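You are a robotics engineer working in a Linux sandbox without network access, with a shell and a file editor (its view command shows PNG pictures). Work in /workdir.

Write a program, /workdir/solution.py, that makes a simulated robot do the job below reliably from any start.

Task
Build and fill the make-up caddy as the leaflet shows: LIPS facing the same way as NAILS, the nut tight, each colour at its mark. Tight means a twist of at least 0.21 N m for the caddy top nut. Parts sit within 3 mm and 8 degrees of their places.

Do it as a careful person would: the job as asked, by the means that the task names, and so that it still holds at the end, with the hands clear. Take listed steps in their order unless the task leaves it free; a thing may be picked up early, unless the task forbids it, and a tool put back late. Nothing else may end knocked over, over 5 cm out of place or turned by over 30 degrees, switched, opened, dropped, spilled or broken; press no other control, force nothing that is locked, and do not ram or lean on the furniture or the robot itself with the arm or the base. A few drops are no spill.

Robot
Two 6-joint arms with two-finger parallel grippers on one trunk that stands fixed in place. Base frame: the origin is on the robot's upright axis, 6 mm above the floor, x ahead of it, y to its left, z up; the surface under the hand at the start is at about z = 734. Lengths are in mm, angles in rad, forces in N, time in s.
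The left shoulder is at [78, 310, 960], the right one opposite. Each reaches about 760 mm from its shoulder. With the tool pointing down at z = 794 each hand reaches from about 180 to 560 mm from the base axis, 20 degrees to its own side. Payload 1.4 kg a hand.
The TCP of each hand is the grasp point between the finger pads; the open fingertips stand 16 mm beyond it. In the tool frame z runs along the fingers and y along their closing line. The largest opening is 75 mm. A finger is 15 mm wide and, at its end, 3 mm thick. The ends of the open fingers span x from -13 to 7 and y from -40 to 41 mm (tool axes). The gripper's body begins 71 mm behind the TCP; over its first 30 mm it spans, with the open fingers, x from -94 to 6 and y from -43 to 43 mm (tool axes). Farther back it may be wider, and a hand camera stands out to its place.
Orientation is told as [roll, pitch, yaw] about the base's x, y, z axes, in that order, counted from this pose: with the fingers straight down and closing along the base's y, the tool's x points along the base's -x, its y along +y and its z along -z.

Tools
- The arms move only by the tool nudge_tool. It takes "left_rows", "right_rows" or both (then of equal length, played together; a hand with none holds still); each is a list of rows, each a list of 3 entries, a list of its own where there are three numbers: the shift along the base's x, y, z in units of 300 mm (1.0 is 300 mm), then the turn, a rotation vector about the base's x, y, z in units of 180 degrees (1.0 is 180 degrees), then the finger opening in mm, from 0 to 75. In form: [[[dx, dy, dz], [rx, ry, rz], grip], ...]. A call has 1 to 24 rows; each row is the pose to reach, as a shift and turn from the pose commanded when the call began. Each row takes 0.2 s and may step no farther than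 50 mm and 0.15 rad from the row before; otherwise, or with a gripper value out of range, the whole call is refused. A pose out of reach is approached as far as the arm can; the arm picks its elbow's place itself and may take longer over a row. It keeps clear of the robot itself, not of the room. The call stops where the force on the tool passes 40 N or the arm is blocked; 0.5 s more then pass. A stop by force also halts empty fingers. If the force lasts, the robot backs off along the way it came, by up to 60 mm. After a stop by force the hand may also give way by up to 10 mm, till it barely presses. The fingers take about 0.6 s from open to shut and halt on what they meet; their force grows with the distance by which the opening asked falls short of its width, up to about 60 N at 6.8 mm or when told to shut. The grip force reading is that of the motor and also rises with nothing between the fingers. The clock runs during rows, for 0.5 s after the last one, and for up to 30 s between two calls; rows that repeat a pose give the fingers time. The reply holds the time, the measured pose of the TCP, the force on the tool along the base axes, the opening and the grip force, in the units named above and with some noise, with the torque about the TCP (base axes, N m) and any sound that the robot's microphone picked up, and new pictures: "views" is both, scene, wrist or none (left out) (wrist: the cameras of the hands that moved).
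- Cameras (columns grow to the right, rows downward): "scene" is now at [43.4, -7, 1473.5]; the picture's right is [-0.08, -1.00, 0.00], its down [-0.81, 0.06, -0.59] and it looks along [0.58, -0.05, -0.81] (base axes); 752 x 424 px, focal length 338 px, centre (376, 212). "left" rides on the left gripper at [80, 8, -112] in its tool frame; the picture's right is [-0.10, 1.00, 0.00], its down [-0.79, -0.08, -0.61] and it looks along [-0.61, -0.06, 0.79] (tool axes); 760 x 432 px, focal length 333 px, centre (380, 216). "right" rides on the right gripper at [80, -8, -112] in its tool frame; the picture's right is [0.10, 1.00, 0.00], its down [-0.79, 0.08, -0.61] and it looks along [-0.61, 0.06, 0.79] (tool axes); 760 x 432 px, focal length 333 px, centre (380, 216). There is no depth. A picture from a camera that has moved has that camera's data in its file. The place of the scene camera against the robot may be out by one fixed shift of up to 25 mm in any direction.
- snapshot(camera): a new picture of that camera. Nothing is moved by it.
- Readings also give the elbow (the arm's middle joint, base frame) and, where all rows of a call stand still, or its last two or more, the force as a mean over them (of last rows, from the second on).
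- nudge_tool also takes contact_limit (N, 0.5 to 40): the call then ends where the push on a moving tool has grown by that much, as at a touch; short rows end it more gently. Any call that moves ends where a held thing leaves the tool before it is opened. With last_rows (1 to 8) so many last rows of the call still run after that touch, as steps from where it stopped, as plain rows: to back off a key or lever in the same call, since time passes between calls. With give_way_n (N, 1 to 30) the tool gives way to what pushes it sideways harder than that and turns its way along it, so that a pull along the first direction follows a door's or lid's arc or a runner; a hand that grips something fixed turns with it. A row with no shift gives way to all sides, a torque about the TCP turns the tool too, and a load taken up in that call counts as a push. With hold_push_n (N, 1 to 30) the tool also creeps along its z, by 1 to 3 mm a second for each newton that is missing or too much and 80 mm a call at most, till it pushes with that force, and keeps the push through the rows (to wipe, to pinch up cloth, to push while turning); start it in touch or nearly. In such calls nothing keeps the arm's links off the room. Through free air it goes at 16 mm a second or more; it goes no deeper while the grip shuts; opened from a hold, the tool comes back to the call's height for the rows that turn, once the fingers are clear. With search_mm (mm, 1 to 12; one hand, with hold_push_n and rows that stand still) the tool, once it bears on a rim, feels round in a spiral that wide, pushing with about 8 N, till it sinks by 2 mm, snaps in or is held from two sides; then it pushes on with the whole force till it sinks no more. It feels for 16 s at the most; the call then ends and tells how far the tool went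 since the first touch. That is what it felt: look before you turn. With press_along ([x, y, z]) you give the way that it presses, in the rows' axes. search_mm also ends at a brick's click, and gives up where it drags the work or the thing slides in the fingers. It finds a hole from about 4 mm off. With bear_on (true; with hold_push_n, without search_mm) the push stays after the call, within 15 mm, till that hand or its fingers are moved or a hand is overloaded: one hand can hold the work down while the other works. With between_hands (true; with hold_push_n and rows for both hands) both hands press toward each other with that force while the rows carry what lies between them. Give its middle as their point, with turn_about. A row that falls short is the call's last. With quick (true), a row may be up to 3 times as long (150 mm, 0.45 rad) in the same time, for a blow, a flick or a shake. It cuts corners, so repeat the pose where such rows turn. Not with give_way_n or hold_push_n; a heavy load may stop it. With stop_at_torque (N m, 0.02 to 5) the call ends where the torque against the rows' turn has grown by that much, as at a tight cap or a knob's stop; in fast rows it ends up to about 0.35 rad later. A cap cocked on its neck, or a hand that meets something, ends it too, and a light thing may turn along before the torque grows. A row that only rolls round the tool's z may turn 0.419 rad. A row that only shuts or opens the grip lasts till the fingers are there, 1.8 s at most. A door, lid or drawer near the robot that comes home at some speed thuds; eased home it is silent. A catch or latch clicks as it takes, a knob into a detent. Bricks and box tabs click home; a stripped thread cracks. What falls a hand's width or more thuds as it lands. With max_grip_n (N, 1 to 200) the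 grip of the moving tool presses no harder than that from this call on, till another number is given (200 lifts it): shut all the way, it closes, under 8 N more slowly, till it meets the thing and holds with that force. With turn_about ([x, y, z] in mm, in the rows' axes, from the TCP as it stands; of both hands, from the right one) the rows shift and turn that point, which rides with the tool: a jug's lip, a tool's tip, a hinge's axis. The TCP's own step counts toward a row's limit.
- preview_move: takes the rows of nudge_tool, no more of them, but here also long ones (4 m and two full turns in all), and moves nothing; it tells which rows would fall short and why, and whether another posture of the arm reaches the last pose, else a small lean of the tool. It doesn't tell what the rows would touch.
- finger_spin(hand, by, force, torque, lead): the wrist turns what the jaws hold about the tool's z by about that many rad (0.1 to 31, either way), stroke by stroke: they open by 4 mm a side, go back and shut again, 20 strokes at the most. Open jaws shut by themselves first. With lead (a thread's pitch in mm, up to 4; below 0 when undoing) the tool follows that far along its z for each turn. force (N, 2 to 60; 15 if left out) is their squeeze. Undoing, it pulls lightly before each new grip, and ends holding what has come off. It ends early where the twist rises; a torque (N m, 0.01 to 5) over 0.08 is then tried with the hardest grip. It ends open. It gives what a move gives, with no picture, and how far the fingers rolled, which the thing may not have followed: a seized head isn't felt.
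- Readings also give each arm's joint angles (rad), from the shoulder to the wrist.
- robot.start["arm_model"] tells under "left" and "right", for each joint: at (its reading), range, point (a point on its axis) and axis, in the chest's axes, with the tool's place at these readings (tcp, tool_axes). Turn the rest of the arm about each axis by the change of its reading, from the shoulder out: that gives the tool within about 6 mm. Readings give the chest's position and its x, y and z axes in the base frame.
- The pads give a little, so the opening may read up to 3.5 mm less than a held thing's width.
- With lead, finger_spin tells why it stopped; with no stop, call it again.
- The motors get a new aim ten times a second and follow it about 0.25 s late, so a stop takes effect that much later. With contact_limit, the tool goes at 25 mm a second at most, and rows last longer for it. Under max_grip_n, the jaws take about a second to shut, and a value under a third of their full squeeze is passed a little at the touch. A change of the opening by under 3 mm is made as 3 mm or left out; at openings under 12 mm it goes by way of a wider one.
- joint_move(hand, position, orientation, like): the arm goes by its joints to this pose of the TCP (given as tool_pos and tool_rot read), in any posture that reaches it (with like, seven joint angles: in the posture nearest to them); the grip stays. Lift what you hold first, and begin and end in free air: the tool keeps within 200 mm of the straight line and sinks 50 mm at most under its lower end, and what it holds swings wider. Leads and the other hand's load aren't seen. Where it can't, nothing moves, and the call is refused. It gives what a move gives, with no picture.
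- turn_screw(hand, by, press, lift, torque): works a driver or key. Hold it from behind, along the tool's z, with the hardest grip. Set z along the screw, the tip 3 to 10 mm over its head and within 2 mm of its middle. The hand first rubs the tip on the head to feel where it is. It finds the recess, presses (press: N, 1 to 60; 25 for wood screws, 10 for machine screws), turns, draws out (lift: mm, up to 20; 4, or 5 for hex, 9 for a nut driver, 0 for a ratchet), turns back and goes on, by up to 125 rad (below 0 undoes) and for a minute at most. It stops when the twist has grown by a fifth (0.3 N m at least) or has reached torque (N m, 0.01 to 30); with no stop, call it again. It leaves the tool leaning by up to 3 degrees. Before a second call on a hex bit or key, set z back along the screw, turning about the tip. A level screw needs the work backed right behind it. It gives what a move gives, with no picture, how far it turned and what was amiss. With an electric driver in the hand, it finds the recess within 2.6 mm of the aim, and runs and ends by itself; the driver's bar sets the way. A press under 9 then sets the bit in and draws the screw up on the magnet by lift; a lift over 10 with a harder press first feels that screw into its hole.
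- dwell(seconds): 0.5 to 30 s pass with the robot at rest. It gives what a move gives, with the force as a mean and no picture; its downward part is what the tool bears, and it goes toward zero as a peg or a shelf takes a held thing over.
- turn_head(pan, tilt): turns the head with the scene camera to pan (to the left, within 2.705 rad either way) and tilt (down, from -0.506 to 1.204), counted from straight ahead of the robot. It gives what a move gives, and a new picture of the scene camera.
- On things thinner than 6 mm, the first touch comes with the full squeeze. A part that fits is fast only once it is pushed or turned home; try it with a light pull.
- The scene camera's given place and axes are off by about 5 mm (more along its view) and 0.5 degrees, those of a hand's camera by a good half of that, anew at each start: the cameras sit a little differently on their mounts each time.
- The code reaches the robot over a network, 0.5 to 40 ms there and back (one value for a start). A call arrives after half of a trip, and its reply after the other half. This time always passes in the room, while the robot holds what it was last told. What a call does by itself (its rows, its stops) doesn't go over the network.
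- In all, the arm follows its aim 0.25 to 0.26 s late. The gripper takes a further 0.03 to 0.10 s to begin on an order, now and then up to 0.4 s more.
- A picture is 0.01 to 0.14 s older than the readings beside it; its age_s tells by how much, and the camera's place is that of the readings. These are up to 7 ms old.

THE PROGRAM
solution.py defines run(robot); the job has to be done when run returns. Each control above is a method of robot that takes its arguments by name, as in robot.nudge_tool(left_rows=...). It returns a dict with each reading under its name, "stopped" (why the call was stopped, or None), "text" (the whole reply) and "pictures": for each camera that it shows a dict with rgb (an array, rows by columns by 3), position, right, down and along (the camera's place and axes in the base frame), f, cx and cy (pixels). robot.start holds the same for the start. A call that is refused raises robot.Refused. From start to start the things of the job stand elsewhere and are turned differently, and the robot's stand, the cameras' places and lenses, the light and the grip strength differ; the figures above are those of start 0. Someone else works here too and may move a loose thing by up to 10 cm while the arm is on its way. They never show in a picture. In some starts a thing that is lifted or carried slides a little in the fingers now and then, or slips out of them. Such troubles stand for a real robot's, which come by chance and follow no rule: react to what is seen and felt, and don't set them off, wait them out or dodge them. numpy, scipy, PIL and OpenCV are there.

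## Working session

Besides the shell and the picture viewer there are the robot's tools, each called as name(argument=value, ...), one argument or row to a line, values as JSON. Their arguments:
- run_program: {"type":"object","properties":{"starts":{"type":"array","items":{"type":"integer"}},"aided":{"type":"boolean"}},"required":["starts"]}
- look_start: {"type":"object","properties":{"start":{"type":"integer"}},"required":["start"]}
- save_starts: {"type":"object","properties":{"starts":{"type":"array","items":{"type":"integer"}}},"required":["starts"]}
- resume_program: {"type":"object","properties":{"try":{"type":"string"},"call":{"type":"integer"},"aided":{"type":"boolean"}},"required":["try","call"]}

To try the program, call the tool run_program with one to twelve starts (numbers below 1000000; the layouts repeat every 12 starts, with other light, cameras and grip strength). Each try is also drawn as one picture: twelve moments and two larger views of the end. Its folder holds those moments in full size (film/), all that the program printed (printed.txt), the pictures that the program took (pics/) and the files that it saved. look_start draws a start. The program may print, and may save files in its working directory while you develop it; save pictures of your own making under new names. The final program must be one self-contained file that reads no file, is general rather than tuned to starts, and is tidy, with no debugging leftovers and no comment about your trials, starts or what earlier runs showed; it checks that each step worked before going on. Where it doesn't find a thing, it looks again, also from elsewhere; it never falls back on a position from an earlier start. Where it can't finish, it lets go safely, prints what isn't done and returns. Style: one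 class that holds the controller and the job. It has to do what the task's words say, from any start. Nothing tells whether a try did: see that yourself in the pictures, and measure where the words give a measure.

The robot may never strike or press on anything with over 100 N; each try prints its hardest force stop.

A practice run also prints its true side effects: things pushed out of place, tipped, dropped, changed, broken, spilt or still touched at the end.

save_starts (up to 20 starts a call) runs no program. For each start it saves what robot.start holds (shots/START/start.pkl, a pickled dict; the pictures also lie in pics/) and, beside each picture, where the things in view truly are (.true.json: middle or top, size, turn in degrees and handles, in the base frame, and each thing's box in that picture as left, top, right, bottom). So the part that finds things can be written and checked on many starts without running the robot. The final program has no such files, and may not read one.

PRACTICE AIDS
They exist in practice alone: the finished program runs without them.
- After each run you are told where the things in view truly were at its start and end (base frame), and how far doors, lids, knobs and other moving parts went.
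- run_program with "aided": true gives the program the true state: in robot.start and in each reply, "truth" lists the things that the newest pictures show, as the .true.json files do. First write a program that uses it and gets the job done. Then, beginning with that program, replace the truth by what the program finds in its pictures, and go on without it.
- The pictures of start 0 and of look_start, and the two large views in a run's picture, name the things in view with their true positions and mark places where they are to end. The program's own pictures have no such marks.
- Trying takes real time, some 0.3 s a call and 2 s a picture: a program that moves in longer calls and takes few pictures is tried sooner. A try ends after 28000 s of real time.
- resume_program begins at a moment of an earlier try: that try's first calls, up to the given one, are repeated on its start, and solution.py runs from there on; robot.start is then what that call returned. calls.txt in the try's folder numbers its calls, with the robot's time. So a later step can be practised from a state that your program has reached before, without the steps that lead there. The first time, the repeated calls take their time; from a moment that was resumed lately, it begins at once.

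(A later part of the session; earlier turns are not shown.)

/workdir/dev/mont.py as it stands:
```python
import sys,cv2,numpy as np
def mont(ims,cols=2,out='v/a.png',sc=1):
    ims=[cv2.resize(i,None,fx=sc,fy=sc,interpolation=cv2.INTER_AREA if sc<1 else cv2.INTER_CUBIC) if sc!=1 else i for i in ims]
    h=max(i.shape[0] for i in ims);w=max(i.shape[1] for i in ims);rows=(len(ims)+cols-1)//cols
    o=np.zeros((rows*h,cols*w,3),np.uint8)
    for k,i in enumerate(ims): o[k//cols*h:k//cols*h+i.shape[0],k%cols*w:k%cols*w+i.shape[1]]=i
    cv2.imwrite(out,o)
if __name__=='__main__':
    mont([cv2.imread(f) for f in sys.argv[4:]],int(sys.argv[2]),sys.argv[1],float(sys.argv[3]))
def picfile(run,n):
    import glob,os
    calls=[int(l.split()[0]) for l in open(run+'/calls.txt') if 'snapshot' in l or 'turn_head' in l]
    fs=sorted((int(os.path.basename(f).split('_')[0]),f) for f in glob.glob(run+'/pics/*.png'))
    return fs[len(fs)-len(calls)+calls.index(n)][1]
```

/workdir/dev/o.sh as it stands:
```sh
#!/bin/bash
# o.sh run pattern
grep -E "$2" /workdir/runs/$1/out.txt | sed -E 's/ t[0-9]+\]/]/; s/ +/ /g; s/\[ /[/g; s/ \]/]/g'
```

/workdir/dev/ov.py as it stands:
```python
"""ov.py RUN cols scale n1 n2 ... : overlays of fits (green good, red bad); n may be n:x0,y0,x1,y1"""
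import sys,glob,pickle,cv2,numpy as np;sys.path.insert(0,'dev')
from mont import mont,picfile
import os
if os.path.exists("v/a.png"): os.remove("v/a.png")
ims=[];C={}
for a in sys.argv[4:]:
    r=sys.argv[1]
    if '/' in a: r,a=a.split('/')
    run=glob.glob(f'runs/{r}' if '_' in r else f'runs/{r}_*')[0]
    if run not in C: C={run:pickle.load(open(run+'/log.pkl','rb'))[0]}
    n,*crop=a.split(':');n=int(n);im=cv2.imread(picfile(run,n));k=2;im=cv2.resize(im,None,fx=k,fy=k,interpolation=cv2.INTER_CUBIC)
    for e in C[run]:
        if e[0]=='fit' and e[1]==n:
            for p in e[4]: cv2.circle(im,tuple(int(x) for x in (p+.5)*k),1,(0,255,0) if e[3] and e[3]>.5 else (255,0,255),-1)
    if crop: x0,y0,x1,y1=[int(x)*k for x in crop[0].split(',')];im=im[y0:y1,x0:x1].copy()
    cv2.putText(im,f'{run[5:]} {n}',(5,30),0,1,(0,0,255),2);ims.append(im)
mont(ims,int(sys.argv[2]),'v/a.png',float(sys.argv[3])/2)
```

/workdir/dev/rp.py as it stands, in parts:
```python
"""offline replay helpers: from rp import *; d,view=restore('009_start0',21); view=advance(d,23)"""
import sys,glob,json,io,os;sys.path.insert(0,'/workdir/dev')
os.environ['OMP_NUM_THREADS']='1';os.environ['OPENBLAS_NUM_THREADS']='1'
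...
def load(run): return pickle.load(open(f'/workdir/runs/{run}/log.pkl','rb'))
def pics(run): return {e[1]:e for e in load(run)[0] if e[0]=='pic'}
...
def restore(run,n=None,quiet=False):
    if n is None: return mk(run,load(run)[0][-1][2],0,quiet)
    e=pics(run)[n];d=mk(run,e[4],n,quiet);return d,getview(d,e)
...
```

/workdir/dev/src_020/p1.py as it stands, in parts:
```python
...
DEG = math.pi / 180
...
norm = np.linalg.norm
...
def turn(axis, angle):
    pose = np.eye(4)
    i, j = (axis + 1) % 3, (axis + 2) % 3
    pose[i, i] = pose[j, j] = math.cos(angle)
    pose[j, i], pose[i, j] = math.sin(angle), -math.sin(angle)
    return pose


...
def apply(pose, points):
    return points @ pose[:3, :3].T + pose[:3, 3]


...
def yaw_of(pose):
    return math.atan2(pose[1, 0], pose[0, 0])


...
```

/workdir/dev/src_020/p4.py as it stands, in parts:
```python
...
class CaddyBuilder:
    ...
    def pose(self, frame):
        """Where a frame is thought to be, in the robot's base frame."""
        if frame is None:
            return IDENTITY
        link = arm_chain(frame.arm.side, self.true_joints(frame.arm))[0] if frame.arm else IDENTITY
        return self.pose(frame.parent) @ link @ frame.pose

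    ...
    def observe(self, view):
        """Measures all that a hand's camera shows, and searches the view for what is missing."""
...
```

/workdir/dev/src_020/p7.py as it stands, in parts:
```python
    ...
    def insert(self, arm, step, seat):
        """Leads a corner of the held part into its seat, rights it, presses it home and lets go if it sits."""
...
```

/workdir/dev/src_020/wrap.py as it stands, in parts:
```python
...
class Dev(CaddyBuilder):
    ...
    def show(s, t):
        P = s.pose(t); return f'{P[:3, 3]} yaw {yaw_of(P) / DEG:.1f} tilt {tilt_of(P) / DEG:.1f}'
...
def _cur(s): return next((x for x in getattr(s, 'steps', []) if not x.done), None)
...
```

```bash
cd /workdir && python3 dev/ov.py 020_start47 3 0.8 147 152 153 158 162 166 169 172 182; grep -E "^\[(14[0-9]|15[0-9]|16[0-9]) " runs/020_start47/out.txt | grep -vE "lipst|varn|nut|tier" | cut -c1-120 | sed -E 's/ +/ /g'
```

```text
[142 t288] . l divider q0.71 e0.75 p0.83 sh0.87 s3.3 d0.9 r0.2 
[142 t288] . l divider q0.80 e0.82 p0.95 sh0.84 s2.0 d0.3 r0.1 
[142 t288] . l divider q0.78 e0.78 p0.69 sh0.74 s1.3 d0.1 r0.1 
[142 t288] . l divider q0.95 e0.97 p0.98 sh0.81 s2.3 d0.3 r0.1 
[143 t290] glide [-0.9 -2.5 0.2] [-0.2 0.4 -0.4]
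[144 t294] shake [-1.5 1. -0.4] [0.1 0.3 0.2] [ 1.3 -0. -1.6 -3.2 -1. -1.6]
[145 t294] . l divider q0.73 e0.75 p0.81 sh0.87 s2.1 d0.4 r0.1 
[145 t294] . l divider q0.78 e0.80 p0.94 sh0.85 s2.1 d0.3 r0.1 
[145 t294] . l divider q0.75 e0.77 p0.69 sh0.70 s2.0 d0.3 r0.1 
[145 t294] . l divider q0.88 e0.91 p0.98 sh0.81 s2.9 d0.5 r0.1 
[146 t297] glide [0.7 1.1 1.2] [ 0.1 -0.2 -0. ]
[147 t297] . l divider q0.67 e0.71 p0.84 sh1.00 s3.4 d1.8 r0.1 
[147 t297] . l divider q0.70 e0.84 p0.97 sh1.00 s5.9 d0.4 r0.5 
[147 t297] . l divider q0.71 e0.81 p0.89 sh0.70 s5.0 d0.6 r0.3 
[147 t297] . l divider q0.64 e0.67 p0.92 sh0.76 s2.9 d0.3 r0.2 
[148 t299] TOOK True 5.1 [-0.1 0.5 1.9 0.7 2. 1.7]
[149 t301] glide [ 0.7 -1.3 -2.8] [ 0. 0.4 -0.2]
[149 t301] HOVER divider [ 1 -1]
[152 t307] UPSET divider
[152 t307] . l base q0.96 e0.99 p0.84 sh0.60 s3.0 d2.0 r0.7 
[152 t307] . l divider q0.82 e0.82 p0.85 sh0.57 s1.3 d2.5 r6.8 
[153 t307] . r base q0.95 e0.97 p0.89 sh0.95 s1.9 d4.3 r0.3 
[153 t307] . r divider q0.69 e0.70 p0.99 sh1.00 s1.1 d0.4 r0.0 
[153 t307] . r divider q0.72 e0.72 p0.98 sh1.00 s0.4 d0.1 r0.0 
[153 t307] . r divider q0.82 e0.82 p0.99 sh0.81 s0.3 d0.1 r0.0 
[153 t307] . r divider q0.88 e0.94 p0.94 sh0.42 s3.8 d3.4 r3.0 
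[153 t307] WATCH [-2.5 -2.3 56.8] [-0.5 9.5 0.6] inhand [ 1.1 -0. -1.7 1. -3.7 0.6] 5.1
[154 t310] glide [ 1.2 0.7 -0.7] [-0.3 -0.1 -0. ]
[155 t310] . l base q0.99 e0.99 p0.85 sh0.61 s1.1 d0.9 r0.2 
[155 t310] . l divider q0.79 e0.80 p0.81 sh0.52 s1.5 d0.6 r0.3 
[155 t310] WATCH [-4.5 -0.6 22.6] [-0.3 5.1 0. ] inhand [ 1.4 0. -2.1 0.9 -3.5 0.7] 5.1
[156 t314] shake [-0.8 -1.4 -0.7] [ 0.2 0. -0.1] [-3.1 -3.5 1.6 -2.8 -4. -3.5]
[157 t318] shake [-1.6 0.2 -0.9] [-0. 0.2 -0.2] [-1.6 -1.3 -4. -0.6 -0.2 -1.7]
[158 t318] . l base q0.98 e0.99 p0.85 sh0.64 s0.6 d0.7 r0.2 
[158 t318] . l divider q0.86 e0.86 p0.87 sh0.52 s0.9 d0.4 r0.1 
[158 t318] WATCH [-3.2 1.9 21.1] [-0. 5. -0.2] inhand [ 1.5 0.1 -2.5 0.8 -3.5 0.7] 5.1
[160 t329] WORK True [-2.2 0.7 3.5] [ 0. 0.5 -0.3] F [0.0, -0.2, 5.5]
[161 t335] WORK True [-2.3 0.2 3.7] [ 0.2 0.8 -0.1] F [-0.3, -0.5, 2.6]
[162 t335] UPSET divider
[162 t335] . l base q0.98 e0.98 p0.86 sh0.62 s0.6 d0.6 r0.1 
[162 t335] . l divider q0.94 e0.96 p0.96 sh0.41 s2.1 d9.5 r8.0 
[162 t335] WATCH [-17.3 0.5 0.6] [ 0.4 8.8 -0.1] inhand [ -1.8 0.1 3.4 1.1 -11.4 0.5] 5.1
[164 t338] glide [ 1.4 0.6 -2.5] [0.2 0.3 0.1]
[164 t338] HOVER divider [1 1]
[166 t339] UPSET divider
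[166 t339] . l base q0.98 e0.98 p0.85 sh0.65 s1.0 d1.3 r0.1 
[166 t339] . l divider q0.93 e0.97 p0.93 sh0.58 s2.9 d6.3 r5.4 
[167 t339] . r base q0.96 e0.96 p0.90 sh0.95 s0.7 d0.1 r0.1 
[167 t339] . r divider q0.28 e0.29 p0.98 sh0.57 s1.4 d1.1 r1.7 BAD
[167 t339] . r divider q0.70 e0.70 p0.98 sh1.00 s0.5 d0.1 r0.0 
[167 t339] . r divider q0.74 e0.74 p0.98 sh1.00 s0.2 d0.0 r0.0 
[167 t339] . r divider q0.82 e0.82 p0.97 sh0.41 s0.3 d0.1 r0.0 
[167 t339] . r divider q0.28 e0.29 p0.98 sh0.57 s1.5 d1.1 r1.7 BAD
[167 t339] WATCH [ 7.2 1.3 34.8] [ 0.4 -0.8 0.6] inhand [-1. -0.5 9.4 0.7 -6.1 0.4] 5.1
[168 t342] glide [-0.6 0. -0.8] [ 0.4 0. -0.4]
[169 t342] . l base q0.98 e0.99 p0.86 sh0.63 s0.7 d0.7 r0.1 
[169 t342] . l divider q0.96 e0.96 p0.90 sh0.58 s1.0 d0.5 r1.5 
[169 t342] WATCH [-3.3 -0.5 22.1] [-0.3 3.2 -0.4] inhand [-2.1 -0.6 9.6 0.6 -4.6 0.4] 5.1
```

View /workdir/v/a.png

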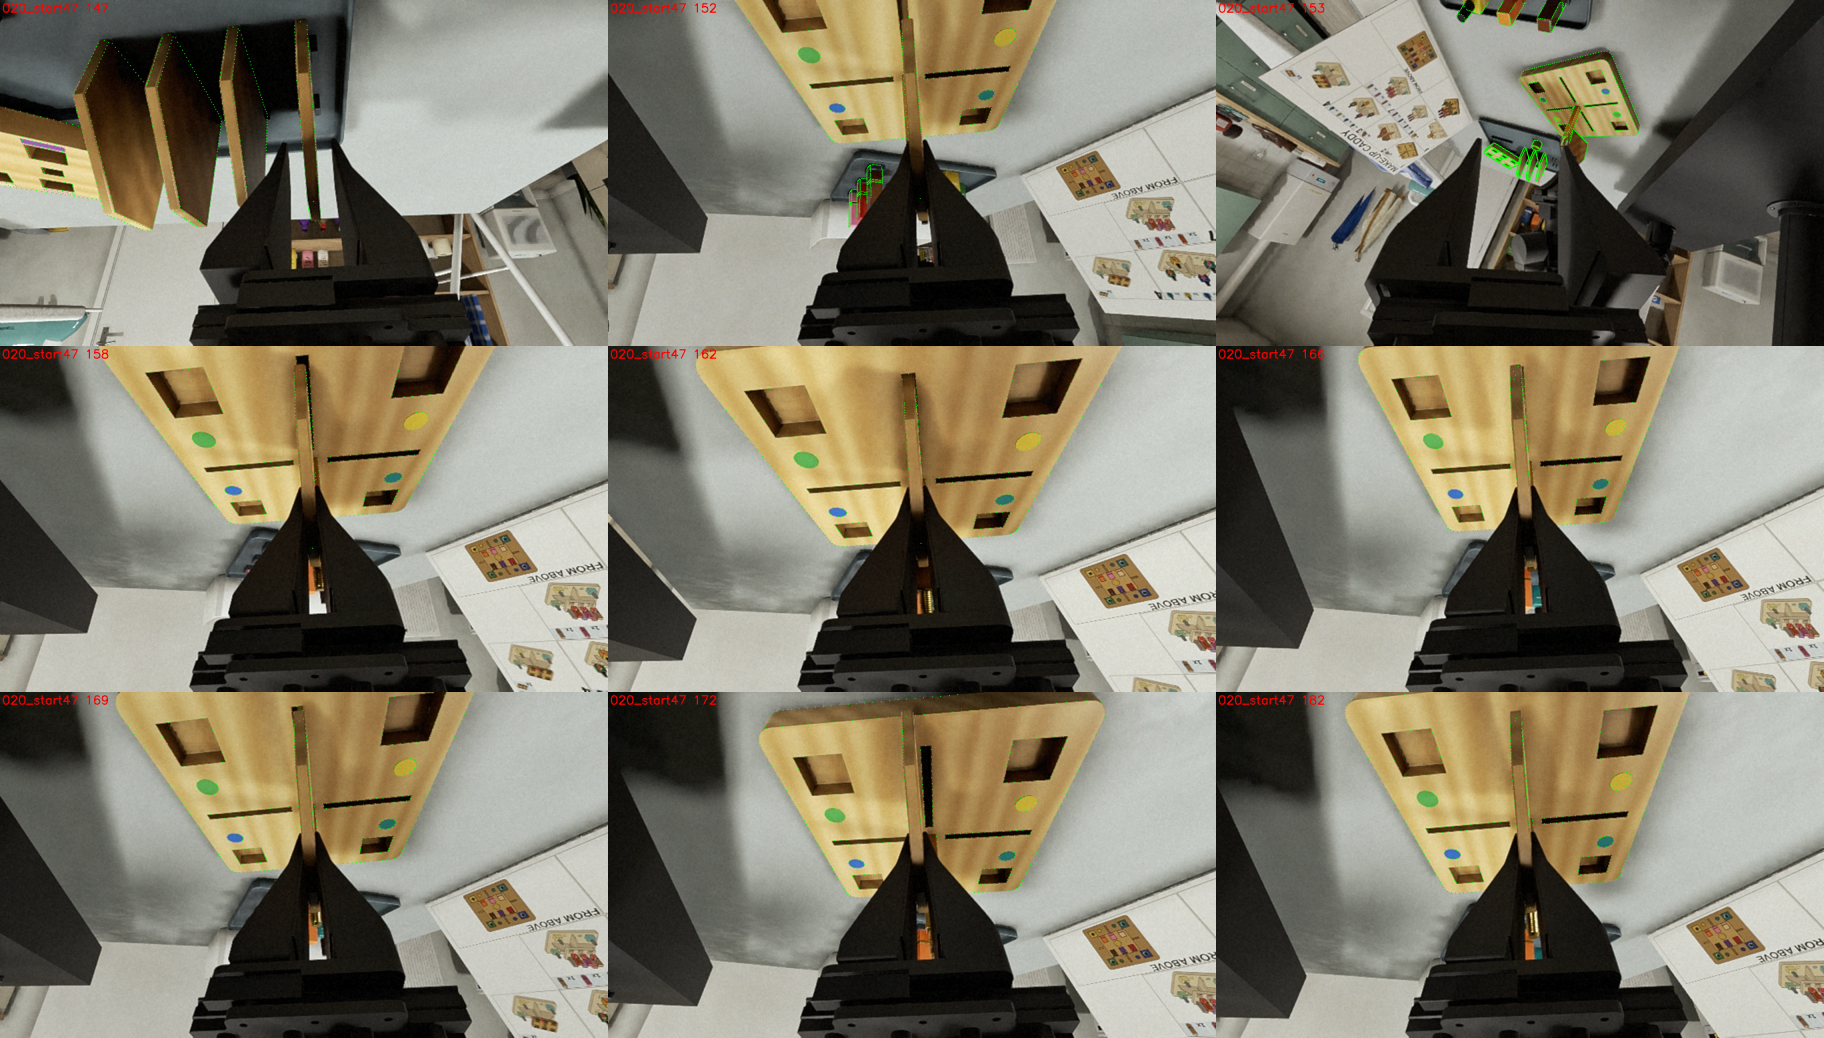

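```bash
cd /workdir && for r in 36 37 38 39 40 41 42 43 44 45 46; do echo "== $r hovers $(grep -c HOVER runs/020_start$r/out.txt) takes $(grep -c TAKE runs/020_start$r/out.txt)"; dev/o.sh 020_start$r 'SETBACK|!!|TOOK False|UPSET|INSERTED.*False|SITS.*False|LOST|SETD|RESTA' | grep -v "torque against" | cut -c1-150 | uniq -f1 | head -12; done; python3 - <<'E'
import pickle
ev,log=pickle.load(open('runs/020_start47/log.pkl','rb'))
print([e for e in ev if e[0]=='pic' and e[1]==162][0][5])
E
```

```text
== 36 hovers 17 takes 19
[157] UPSET divider
[224] TOOK False 41.6 [-0. 1.1 0.7 0.9 1.7 0.2]
!! 477 nudge_tool {'stopped': 'stopped in row 6 (left hand): the torque grew by the amount asked; the commanded pose is now the measured one'}
!! 479 nudge_tool {'stopped': 'stopped in row 3 (left hand): the torque grew by the amount asked; the commanded pose is now the measured one'}
[547] UPSET purple lipstick
== 37 hovers 17 takes 30
[481] UPSET yellow varnish
[607] TOOK False 41.7 [-0.6 0.8 1.2 1.1 1.2 -1.5]
[610] TOOK False 41.7 [-0.6 0.7 1.4 0.8 1.8 0.7]
[783] UPSET nut
!! 860 nudge_tool {'stopped': 'stopped in row 6 (right hand): the torque grew by the amount asked; the commanded pose is now the measured one'}
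!! 862 nudge_tool {'stopped': 'stopped in row 3 (right hand): the torque grew by the amount asked; the commanded pose is now the measured one'}
!! 864 nudge_tool {'stopped': 'stopped in row 3 (right hand): the torque grew by the amount asked; the commanded pose is now the measured one'}
[887] UPSET brown lipstick
[928] LOST purple lipstick [271. 99.7 843.2] yaw 162.9 tilt 0.4
[928] SITS purple lipstick False 0.4 [0. -0. -0.] [0. -0. -0.]
[940] SETBACK purple lipstick the purple lipstick was not found again ['locate']
== 38 hovers 27 takes 20
[221] UPSET divider
[246] TOOK False 41.4 [0.2 1.1 0.7 0.7 1.6 0.1]
[377] INSERTED blue varnish False
[377] SETDOWN blue varnish
[426] TOOK False 41.8 [0.3 1.1 0.7 0.9 1.7 0.2]
!! 606 nudge_tool {'stopped': 'stopped in row 6 (left hand): the torque grew by the amount asked; the commanded pose is now the measured one'}
!! 608 nudge_tool {'stopped': 'stopped in row 3 (left hand): the torque grew by the amount asked; the commanded pose is now the measured one'}
[760] UPSET pink lipstick
== 39 hovers 16 takes 23
[259] UPSET blue varnish
[315] INSERTED blue varnish False
[315] SETDOWN blue varnish
[388] TOOK False 41.6 [-0.1 0.9 1.2 0.8 1.6 0.2]
!! 456 nudge_tool {'stopped': 'stopped in row 6 (left hand): the held thing left the tool; the commanded pose is now the measured one'}
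[456] SETBACK nut it slipped out of the fingers ['start_nut', 'hover', 'watch']
[456] LOST nut [450.4 86.9 845.6] yaw 8.9 tilt 1.6
[469] TOOK False 52.0 [0.6 1.2 0.7 0.8 1.6 0.]
[481] TOOK False 52.0 [0.6 1.2 0.8 0.8 1.6 -0.1]
[491] TOOK False 52.0 [0.6 1.2 0.6 0.9 1.6 0.]
[499] TOOK False 52.0 [0.6 1.2 0.7 0.8 1.6 -0.1]
[525] TOOK False 52.0 [0.6 1.2 0.8 0.8 1.6 0.]
== 40 hovers 16 takes 21
[211] UPSET divider
!! 503 nudge_tool {'stopped': 'stopped in row 5 (left hand): the torque grew by the amount asked; the commanded pose is now the measured one'}
!! 505 nudge_tool {'stopped': 'stopped in row 3 (left hand): the torque grew by the amount asked; the commanded pose is now the measured one'}
== 41 hovers 20 takes 20
[229] TOOK False 42.2 [0.2 1.1 0.7 0.8 1.7 0.1]
!! 271 nudge_tool {'right hand out of reach, approached as far as the arm can': 'row 21 (row 21: the arm would meet the other arm; short by 5.0 mm and
[370] TOOK False 41.6 [0.1 1. 0.9 0.9 1.6 -0.1]
!! 517 nudge_tool {'stopped': 'stopped in row 11 (left hand): the torque grew by the amount asked; the commanded pose is now the measured one'}
!! 519 nudge_tool {'stopped': 'stopped in row 3 (left hand): the torque grew by the amount asked; the commanded pose is now the measured one'}
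[598] UPSET red lipstick
== 42 hovers 23 takes 19
[365] INSERTED yellow varnish False
[365] SETDOWN yellow varnish
[468] UPSET nut
!! 548 nudge_tool {'stopped': 'stopped in row 7 (left hand): the torque grew by the amount asked; the commanded pose is now the measured one'}
!! 550 nudge_tool {'stopped': 'stopped in row 3 (left hand): the torque grew by the amount asked; the commanded pose is now the measured one'}
== 43 hovers 18 takes 18
[156] UPSET divider
[216] UPSET green varnish
!! 327 nudge_tool {'stopped': 'stopped in row 24 (left hand): the held thing left the tool; the commanded pose is now the measured one'}
[327] SETBACK tier it slipped out of the fingers ['insert', 'hover', 'watch']
[327] LOST tier [392.3 43.9 881.4] yaw 56.5 tilt 4.2
!! 452 nudge_tool {'stopped': 'stopped in row 7 (left hand): the torque grew by the amount asked; the commanded pose is now the measured one'}
[476] UPSET brown lipstick
== 44 hovers 16 takes 18
[335] UPSET tier
!! 442 nudge_tool {'stopped': 'stopped in row 7 (left hand): the torque grew by the amount asked; the commanded pose is now the measured one'}
== 45 hovers 24 takes 20
[53] TOOK False 39.6 [0.6 0.7 1.4 0.3 1.1 -0.5]
[203] UPSET divider
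[287] UPSET blue varnish
[355] INSERTED blue varnish False
[355] SETDOWN blue varnish
!! 559 nudge_tool {'stopped': 'stopped in row 5 (left hand): the torque grew by the amount asked; the commanded pose is now the measured one'}
!! 561 nudge_tool {'stopped': 'stopped in row 5 (left hand): the torque grew by the amount asked; the commanded pose is now the measured one'}
== 46 hovers 11 takes 15
[147] UPSET divider
[384] TOOK False 51.1 [0.2 1.1 1. 0.3 1.7 0.1]
[387] TOOK False 51.1 [0.2 1.1 0.9 0.3 1.7 0.1]
[405] TOOK False 51.1 [0.2 1.2 0.9 0.1 1.7 0.1]
[421] SETBACK tier it cannot be taken where it is []
[{'name': 'caddy base', 'centre': [355.0, 22.0, 804.0], 'size': [210.0, 200.0, 124.0], 'yaw': 121.0, 'tilt': 0, 'foot_top_z': [742.0, 866.0]}, {'name': 'caddy divider', 'centre': [330.0, 63.0, 795.0], 'size': [72.0, 6.0, 85.0], 'yaw': 122.0, 'tilt': 3, 'foot_top_z': [751.0, 840.0]}, {'name': 'caddy divider', 'centre': [438.0, 358.0, 791.0], 'size': [72.0, 6.0, 85.0], 'yaw': -85.0, 'tilt': 0, 'foot_top_z': [748.0, 833.0]}, {'name': 'caddy divider', 'centre': [473.0, 361.0, 791.0], 'size': [72.0, 6.0, 85.0], 'yaw': -85.0, 'tilt': 0, 'foot_top_z': [748.0, 833.0]}, {'name': 'caddy divider', 'centre': [508.0, 364.0, 791.0], 'size': [72.0, 6.0, 85.0], 'yaw': -85.0, 'tilt': 0, 'foot_top_z': [748.0, 833.0]}, {'name': 'teal nail varnish', 'centre': [548.0, -287.0, 785.0], 'size': [30.0, 30.0, 74.0], 'yaw': -79.0, 'tilt': 0, 'foot_top_z': [748.0, 822.0]}, {'name': 'yellow nail varnish', 'centre': [543.0, -187.0, 785.0], 'size': [30.0, 30.0, 74.0], 'yaw': -99.0, 'tilt': 0, 'foot_top_z': [748.0, 822.0]}, {'name': 'blue nail varnish', 'centre': [600.0, -334.0, 785.0], 'size': [30.0, 30.0, 74.0], 'yaw': -72.0, 'tilt': 0, 'foot_top_z': [748.0, 822.0]}, {'name': 'green nail varnish', 'centre':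 [595.0, -234.0, 785.0], 'size': [30.0, 30.0, 74.0], 'yaw': -92.0, 'tilt': 0, 'foot_top_z': [748.0, 822.0]}, {'name': 'caddy top tier', 'centre': [603.0, 420.0, 769.0], 'size': [120.0, 100.0, 18.0], 'yaw': 146.0, 'tilt': 0, 'foot_top_z': [760.0, 778.0]}, {'name': 'beige square lipstick', 'centre': [471.0, -266.0, 785.0], 'size': [20.0, 20.0, 74.0], 'yaw': -87.0, 'tilt': 0, 'foot_top_z': [748.0, 822.0]}, {'name': 'pink square lipstick', 'centre': [415.0, -333.0, 785.0], 'size': [20.0, 20.0, 74.0], 'yaw': -87.0, 'tilt': 0, 'foot_top_z': [748.0, 822.0]}, {'name': 'orange square lipstick', 'centre': [468.0, -201.0, 785.0], 'size': [20.0, 20.0, 74.0], 'yaw': -87.0, 'tilt': 0, 'foot_top_z': [748.0, 822.0]}, {'name': 'red square lipstick', 'centre': [412.0, -269.0, 785.0], 'size': [20.0, 20.0, 74.0], 'yaw': -87.0, 'tilt': 0, 'foot_top_z': [748.0, 822.0]}, {'name': 'purple square lipstick', 'centre': [475.0, -330.0, 785.0], 'size': [20.0, 20.0, 74.0], 'yaw': -87.0, 'tilt': 0, 'foot_top_z': [748.0, 822.0]}, {'name': 'brown square lipstick', 'centre': [408.0, -204.0, 785.0], 'size': [20.0, 20.0, 74.0], 'yaw': -87.0, 'tilt': 0, 'foot_top_z': [748.0, 822.0]}]
```

```bash
cd /workdir && cat > dev/w.sh <<'E'
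#!/bin/bash
# w.sh run from to [pattern]
awk -v a=$2 -v b=$3 '{n=($1=="!!")?$2:substr($1,2); if (n+0>=a && n+0<=b) print}' /workdir/runs/$1/out.txt | grep -E "${4:-^!!|\] [A-Zh]}" | sed -E 's/ t[0-9]+\]/]/; s/ +/ /g; s/\[ /[/g; s/ \]/]/g' | cut -c1-${W:-150}
E
chmod +x dev/w.sh; dev/w.sh 020_start38 300 345; echo; dev/w.sh 020_start42 290 330;  echo; dev/w.sh 020_start45 275 312
```

```text
[300] WATCH [4.5 3.4 23.7] [6.9 -6.8 0.5] inhand [-3.1 0. 0.8 0.5 -1. 0.] 15.5
[302] WORK True [-9.8 -18. 16.2] [-3.5 0.9 -1.1] F [0.8, -1.7, 3.7]
[303] WATCH [-8.8 -18.6 17.6] [-3.7 1. -1.] inhand [-3.1 0. 0.8 0.5 -1. 0.] 15.5
[305] HOVER blue varnish [-1 1]
[308] WATCH [2.4 1.6 44.1] [-6.4 -6.2 0.8] inhand [-3.2 -0. 0.8 0.6 -1. -0.] 15.2
[312] WATCH [4.4 -5.4 24.3] [-7.2 -6.9 0.1] inhand [-3.2 -0. 0.8 0.6 -1. -0.] 15.2
[315] WATCH [3.9 -3.5 21.4] [-7.2 -6.9 0.3] inhand [-3.2 -0. 0.8 0.6 -1. -0.] 15.2
[317] WORK True [-5. -3. 15.8] [-0.7 -0.1 -0.8] F [-2.1, -2.8, 6.7]
[318] WATCH [-4.2 -3.2 16.3] [-0.9 -0.1 -0.8] inhand [-3.2 -0. 0.8 0.6 -1. -0.] 15.2
[320] HOVER blue varnish [1 -1]
[323] WATCH [0. -2.1 54.4] [5.4 6. 0.] inhand [-3.1 0.1 0.8 0.9 -1.7 -0.1] 15.5
[327] WATCH [-2.9 5.2 20.7] [7.2 7. 0.] inhand [-3.1 0.1 0.8 0.9 -1.7 -0.1] 15.2
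[329] WATCH [-2.5 4.1 20.7] [7.1 7.1 0.1] inhand [-3.1 0.1 0.8 0.9 -1.7 -0.1] 15.2
[331] WORK True [4.5 -1.9 15.9] [-0.4 -1.7 -0.] F [-4.4, -2.0, 7.4]
[332] WATCH [7. -1.5 16.6] [-0.5 -1.9 0.2] inhand [-3.1 0.1 0.8 0.9 -1.7 -0.1] 15.2
[334] HOVER blue varnish [1 1]
[337] WATCH [0.6 -0. 45.9] [-6. 6.3 -0.2] inhand [-3.1 0.1 0.8 0.9 -1.7 -0.1] 15.5
[340] WATCH [-3.3 -3.2 23.4] [-7. 7.1 0.] inhand [-3.2 0.1 0.8 0.9 -1.7 -0.1] 15.5
[342] WORK True [11.2 1. 14.9] [-0.2 -1.9 0.7] F [-4.6, -0.8, 6.0]
[343] WATCH [11.6 1. 16.] [-0.3 -2.3 0.6] inhand [-3.2 0.1 0.8 0.9 -1.7 -0.1] 15.5
[345] HOVER blue varnish [-1 -1]

[291] TOOK True 15.2 [0.1 0.9 1.2 0.8 1.7 0.6]
[292] HOVER yellow varnish [-1 -1]
[295] WATCH [-4.5 -6. 53.9] [5.7 -6.6 -0.8] inhand [-1.6 0. -1.1 0.2 -0.3 0.1] 15.2
[297] WATCH [2.9 1.8 23.1] [6.5 -7. -0.3] inhand [-1.6 0. -1.1 0.2 -0.3 0.1] 15.2
[298] WATCH [3. 1.8 23.1] [6.5 -7. -0.3] inhand [-1.6 0. -1.1 0.2 -0.3 0.1] 15.2
[300] WORK True [-5.3 -9.5 12.8] [-1.8 0.7 -0.9] F [-4.1, -3.8, 10.1]
[301] WATCH [-4.1 -9.9 13.8] [-2. 0.7 -0.8] inhand [-1.6 0. -1.1 0.2 -0.3 0.1] 15.2
[303] HOVER yellow varnish [-1 1]
[306] WATCH [-0.9 0.6 47.5] [-6. -6.3 -0.2] inhand [-1.6 0. -1.1 0.2 -0.3 0.1] 15.2
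[308] WATCH [1.2 -4.3 22.1] [-6.9 -6.8 -0.3] inhand [-1.6 0. -1.1 0.2 -0.3 0.1] 15.2
[310] WATCH [2.1 -3.1 20.1] [-6.8 -6.9 -0.2] inhand [-1.6 0. -1.1 0.2 -0.3 0.1] 15.2
[312] WORK True [-0.4 -4. 12.7] [-1. 0.2 -0.4] F [-0.9, -0.7, 8.9]
[313] WATCH [-0.8 -4.8 13.5] [-1. 0.1 -0.6] inhand [-1.6 0. -1.1 0.2 -0.3 0.1] 15.2
[315] HOVER yellow varnish [1 -1]
[318] WATCH [1.1 -2.2 51.7] [6.2 5.9 0.1] inhand [-1.6 0. -1.1 0.2 -0.3 0.1] 15.2
[321] WATCH [-3.8 1.9 22.7] [6.5 7. -0.1] inhand [-1.6 0. -1.1 0.2 -0.3 0.1] 15.2
[323] WORK True [2.4 0.5 13.] [0.3 -0.5 -0.6] F [-3.1, -0.7, 11.3]
[324] WATCH [2.4 0.5 13.6] [0.2 -0.5 -0.6] inhand [-1.6 0. -1.1 0.2 -0.3 0.1] 15.2
[326] HOVER yellow varnish [1 1]
[329] WATCH [1. 0.7 47.] [-5.9 6.4 0.2] inhand [-1.6 0. -1.1 0.2 -0.3 0.1] 15.2

[283] TOOK True 15.6 [-0.2 1.2 0.9 0.3 1.1 -0.5]
[284] HOVER blue varnish [1 -1]
[287] UPSET blue varnish
[288] WATCH [-6.1 -7.6 54.2] [6.6 14.5 1.1] inhand [-4. -1.4 3.5 -1.1 6.4 -0.9] 15.6
[292] WATCH [-3.3 4.6 20.4] [6.9 7.3 0.4] inhand [-3.9 -1.2 3.5 -1.1 6.6 -1.2] 15.6
[294] WORK True [2.1 -0.5 11.] [1.2 -1.5 -1.2] F [-0.7, -3.1, 8.9]
[295] UPSET blue varnish
[295] WATCH [3.1 -0.2 12.] [1.2 -1.8 -1.3] inhand [-3.9 -1.2 3.5 -1.1 6.6 -1.2] 15.6
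[297] HOVER blue varnish [-1 1]
[300] WATCH [-3.5 2. 44.8] [-6.5 -5. 0.2] inhand [-4.5 -0.9 4.1 -1. 7.4 -1.7] 15.6
[302] WATCH [4.7 -3.4 22.9] [-6.7 -6.5 -0.] inhand [-4.5 -0.9 4.1 -1. 7.4 -1.7] 15.6
[304] WORK True [-0.2 0. 12.1] [1.2 -1.3 -1.4] F [-1.3, -3.7, 10.0]
[305] UPSET blue varnish
[305] WATCH [0.2 -0.5 12.3] [1.1 -1.3 -1.5] inhand [-4.5 -0.9 4.1 -1. 7.4 -1.7] 15.6
[307] HOVER blue varnish [1 -1]
[310] WATCH [-1.8 2.2 42.8] [6.8 8.2 1.1] inhand [-5. -0.9 4.5 -1.3 8.7 -1.8] 15.6
```

```bash
cd /workdir && cat > dev/tr.py <<'E'
"""tr.py RUN n...: truth of the current step's part against the base vs estimate"""
import sys; sys.path.insert(0,'/workdir/dev')
from rp import *
NAME={'divider':'caddy divider','tier':'caddy top tier','nut':'nut','base':'caddy base'}
def tname(t): return NAME.get(t.kind) or t.name.replace('varnish','nail varnish').replace('lipstick','square lipstick')
HALF={'divider':42.5,'tier':9,'varnish':37,'lipstick':37,'base':62,'nut':13}
def cmp(d,T,t):
    B=[x for x in T or [] if x['name']=='caddy base'];c=apply(d.pose(t),np.array([0,0,HALF[t.kind]]))
    C=sorted([x for x in T or [] if tname(t) in x['name']],key=lambda x:norm(x['centre']-c))
    if not B or not C: return None
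    b=apply(d.pose(d.base),np.array([0,0,62.]));R=turn(Z,yaw_of(d.pose(d.base)))[:3,:3]
    return (c-b)@R,(np.array(C[0]['centre'])-B[0]['centre'])@turn(Z,B[0]['yaw']*DEG)[:3,:3],C[0],B[0]
if __name__=='__main__':
    P=pics(sys.argv[1]);ks=sorted(P)
    for n in map(int,sys.argv[2:]):
        d,v=restore(sys.argv[1],n,True);d.observe(v);t=_cur(d).thing;r=cmp(d,P[n][5],t)
        print(n,t.name,d.show(t),r and (r[0],r[1],'yaw',r[2]['yaw'],'tilt',r[2]['tilt'],r[2]['centre'],'base',r[3]['centre'],r[3]['yaw']))
E
sed -i 's/^from rp import \*/from rp import *\nfrom rp import _cur/' dev/tr.py
python3 dev/tr.py 020_start38 315 318 332; python3 dev/tr.py 020_start42 298 301 324;  python3 dev/tr.py 020_start45 302 305; python3 dev/ov.py 020_start38 3 0.8 315 318 308 020_start42/298 020_start42/324 020_start42/318 020_start45/302 020_start45/305 020_start45/300
```

```text
315 blue varnish [435.4  -8.7 773.8] yaw 114.2 tilt 9.9 (array([-68.9,  68.5,   4.7]), array([-67.6,  71.1,   1. ]), 'yaw', 3.0, 'tilt', 8, [425.0, -20.0, 812.0], 'base', [335.0, 19.0, 811.0], -157.0)
318 blue varnish [438.6 -16.3 768.7] yaw 112.7 tilt 0.7 (array([-72.6,  72.3,   0.2]), array([-70.5,  74.5,  -3. ]), 'yaw', 3.0, 'tilt', 0, [429.0, -22.0, 808.0], 'base', [335.0, 19.0, 811.0], -157.0)
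332 blue varnish [432.5  -6.4 769.1] yaw 113.8 tilt 2.0 (array([-71.2,  62.2,   0.4]), array([-69. ,  65.2,  -3. ]), 'yaw', 4.0, 'tilt', 2, [424.0, -14.0, 808.0], 'base', [335.0, 19.0, 811.0], -157.0)
298 yellow varnish [287.2 -63.8 777.9] yaw 117.3 tilt 9.6 (array([ 71.6, -65.6,   6.8]), array([ 76.1, -67.7,   6. ]), 'yaw', 3.0, 'tilt', 10, [298.0, -70.0, 816.0], 'base', [322.0, 29.0, 810.0], -62.0)
301 yellow varnish [300.9 -64.3 768.7] yaw 117.1 tilt 2.0 (array([ 73.6, -59.4,  -2. ]), array([ 78.5, -61. ,  -2. ]), 'yaw', 2.0, 'tilt', 2, [305.0, -69.0, 808.0], 'base', [322.0, 29.0, 810.0], -62.0)
324 yellow varnish [288.7 -63.3 768.7] yaw 117.3 tilt 0.6 (array([ 67.9, -68.4,  -2.2]), array([ 72.5, -70.3,  -3. ]), 'yaw', 1.0, 'tilt', 1, [294.0, -68.0, 807.0], 'base', [322.0, 29.0, 810.0], -62.0)
302 blue varnish [227.6   8.5 761.8] yaw 123.5 tilt 9.3 (array([-70.9,  68.5,   6.4]), array([-74.,  66.,   5.]), 'yaw', 42.0, 'tilt', 15, [217.0, 1.0, 798.0], 'base', [315.0, -14.0, 793.0], 33.0)
305 blue varnish [227.6   3.  751.1] yaw 121.7 tilt 1.6 (array([-68.8,  67.4,  -3.7]), array([-71. ,  65.2,  -4. ]), 'yaw', 42.0, 'tilt', 8, [220.0, 2.0, 789.0], 'base', [315.0, -14.0, 793.0], 33.0)
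```

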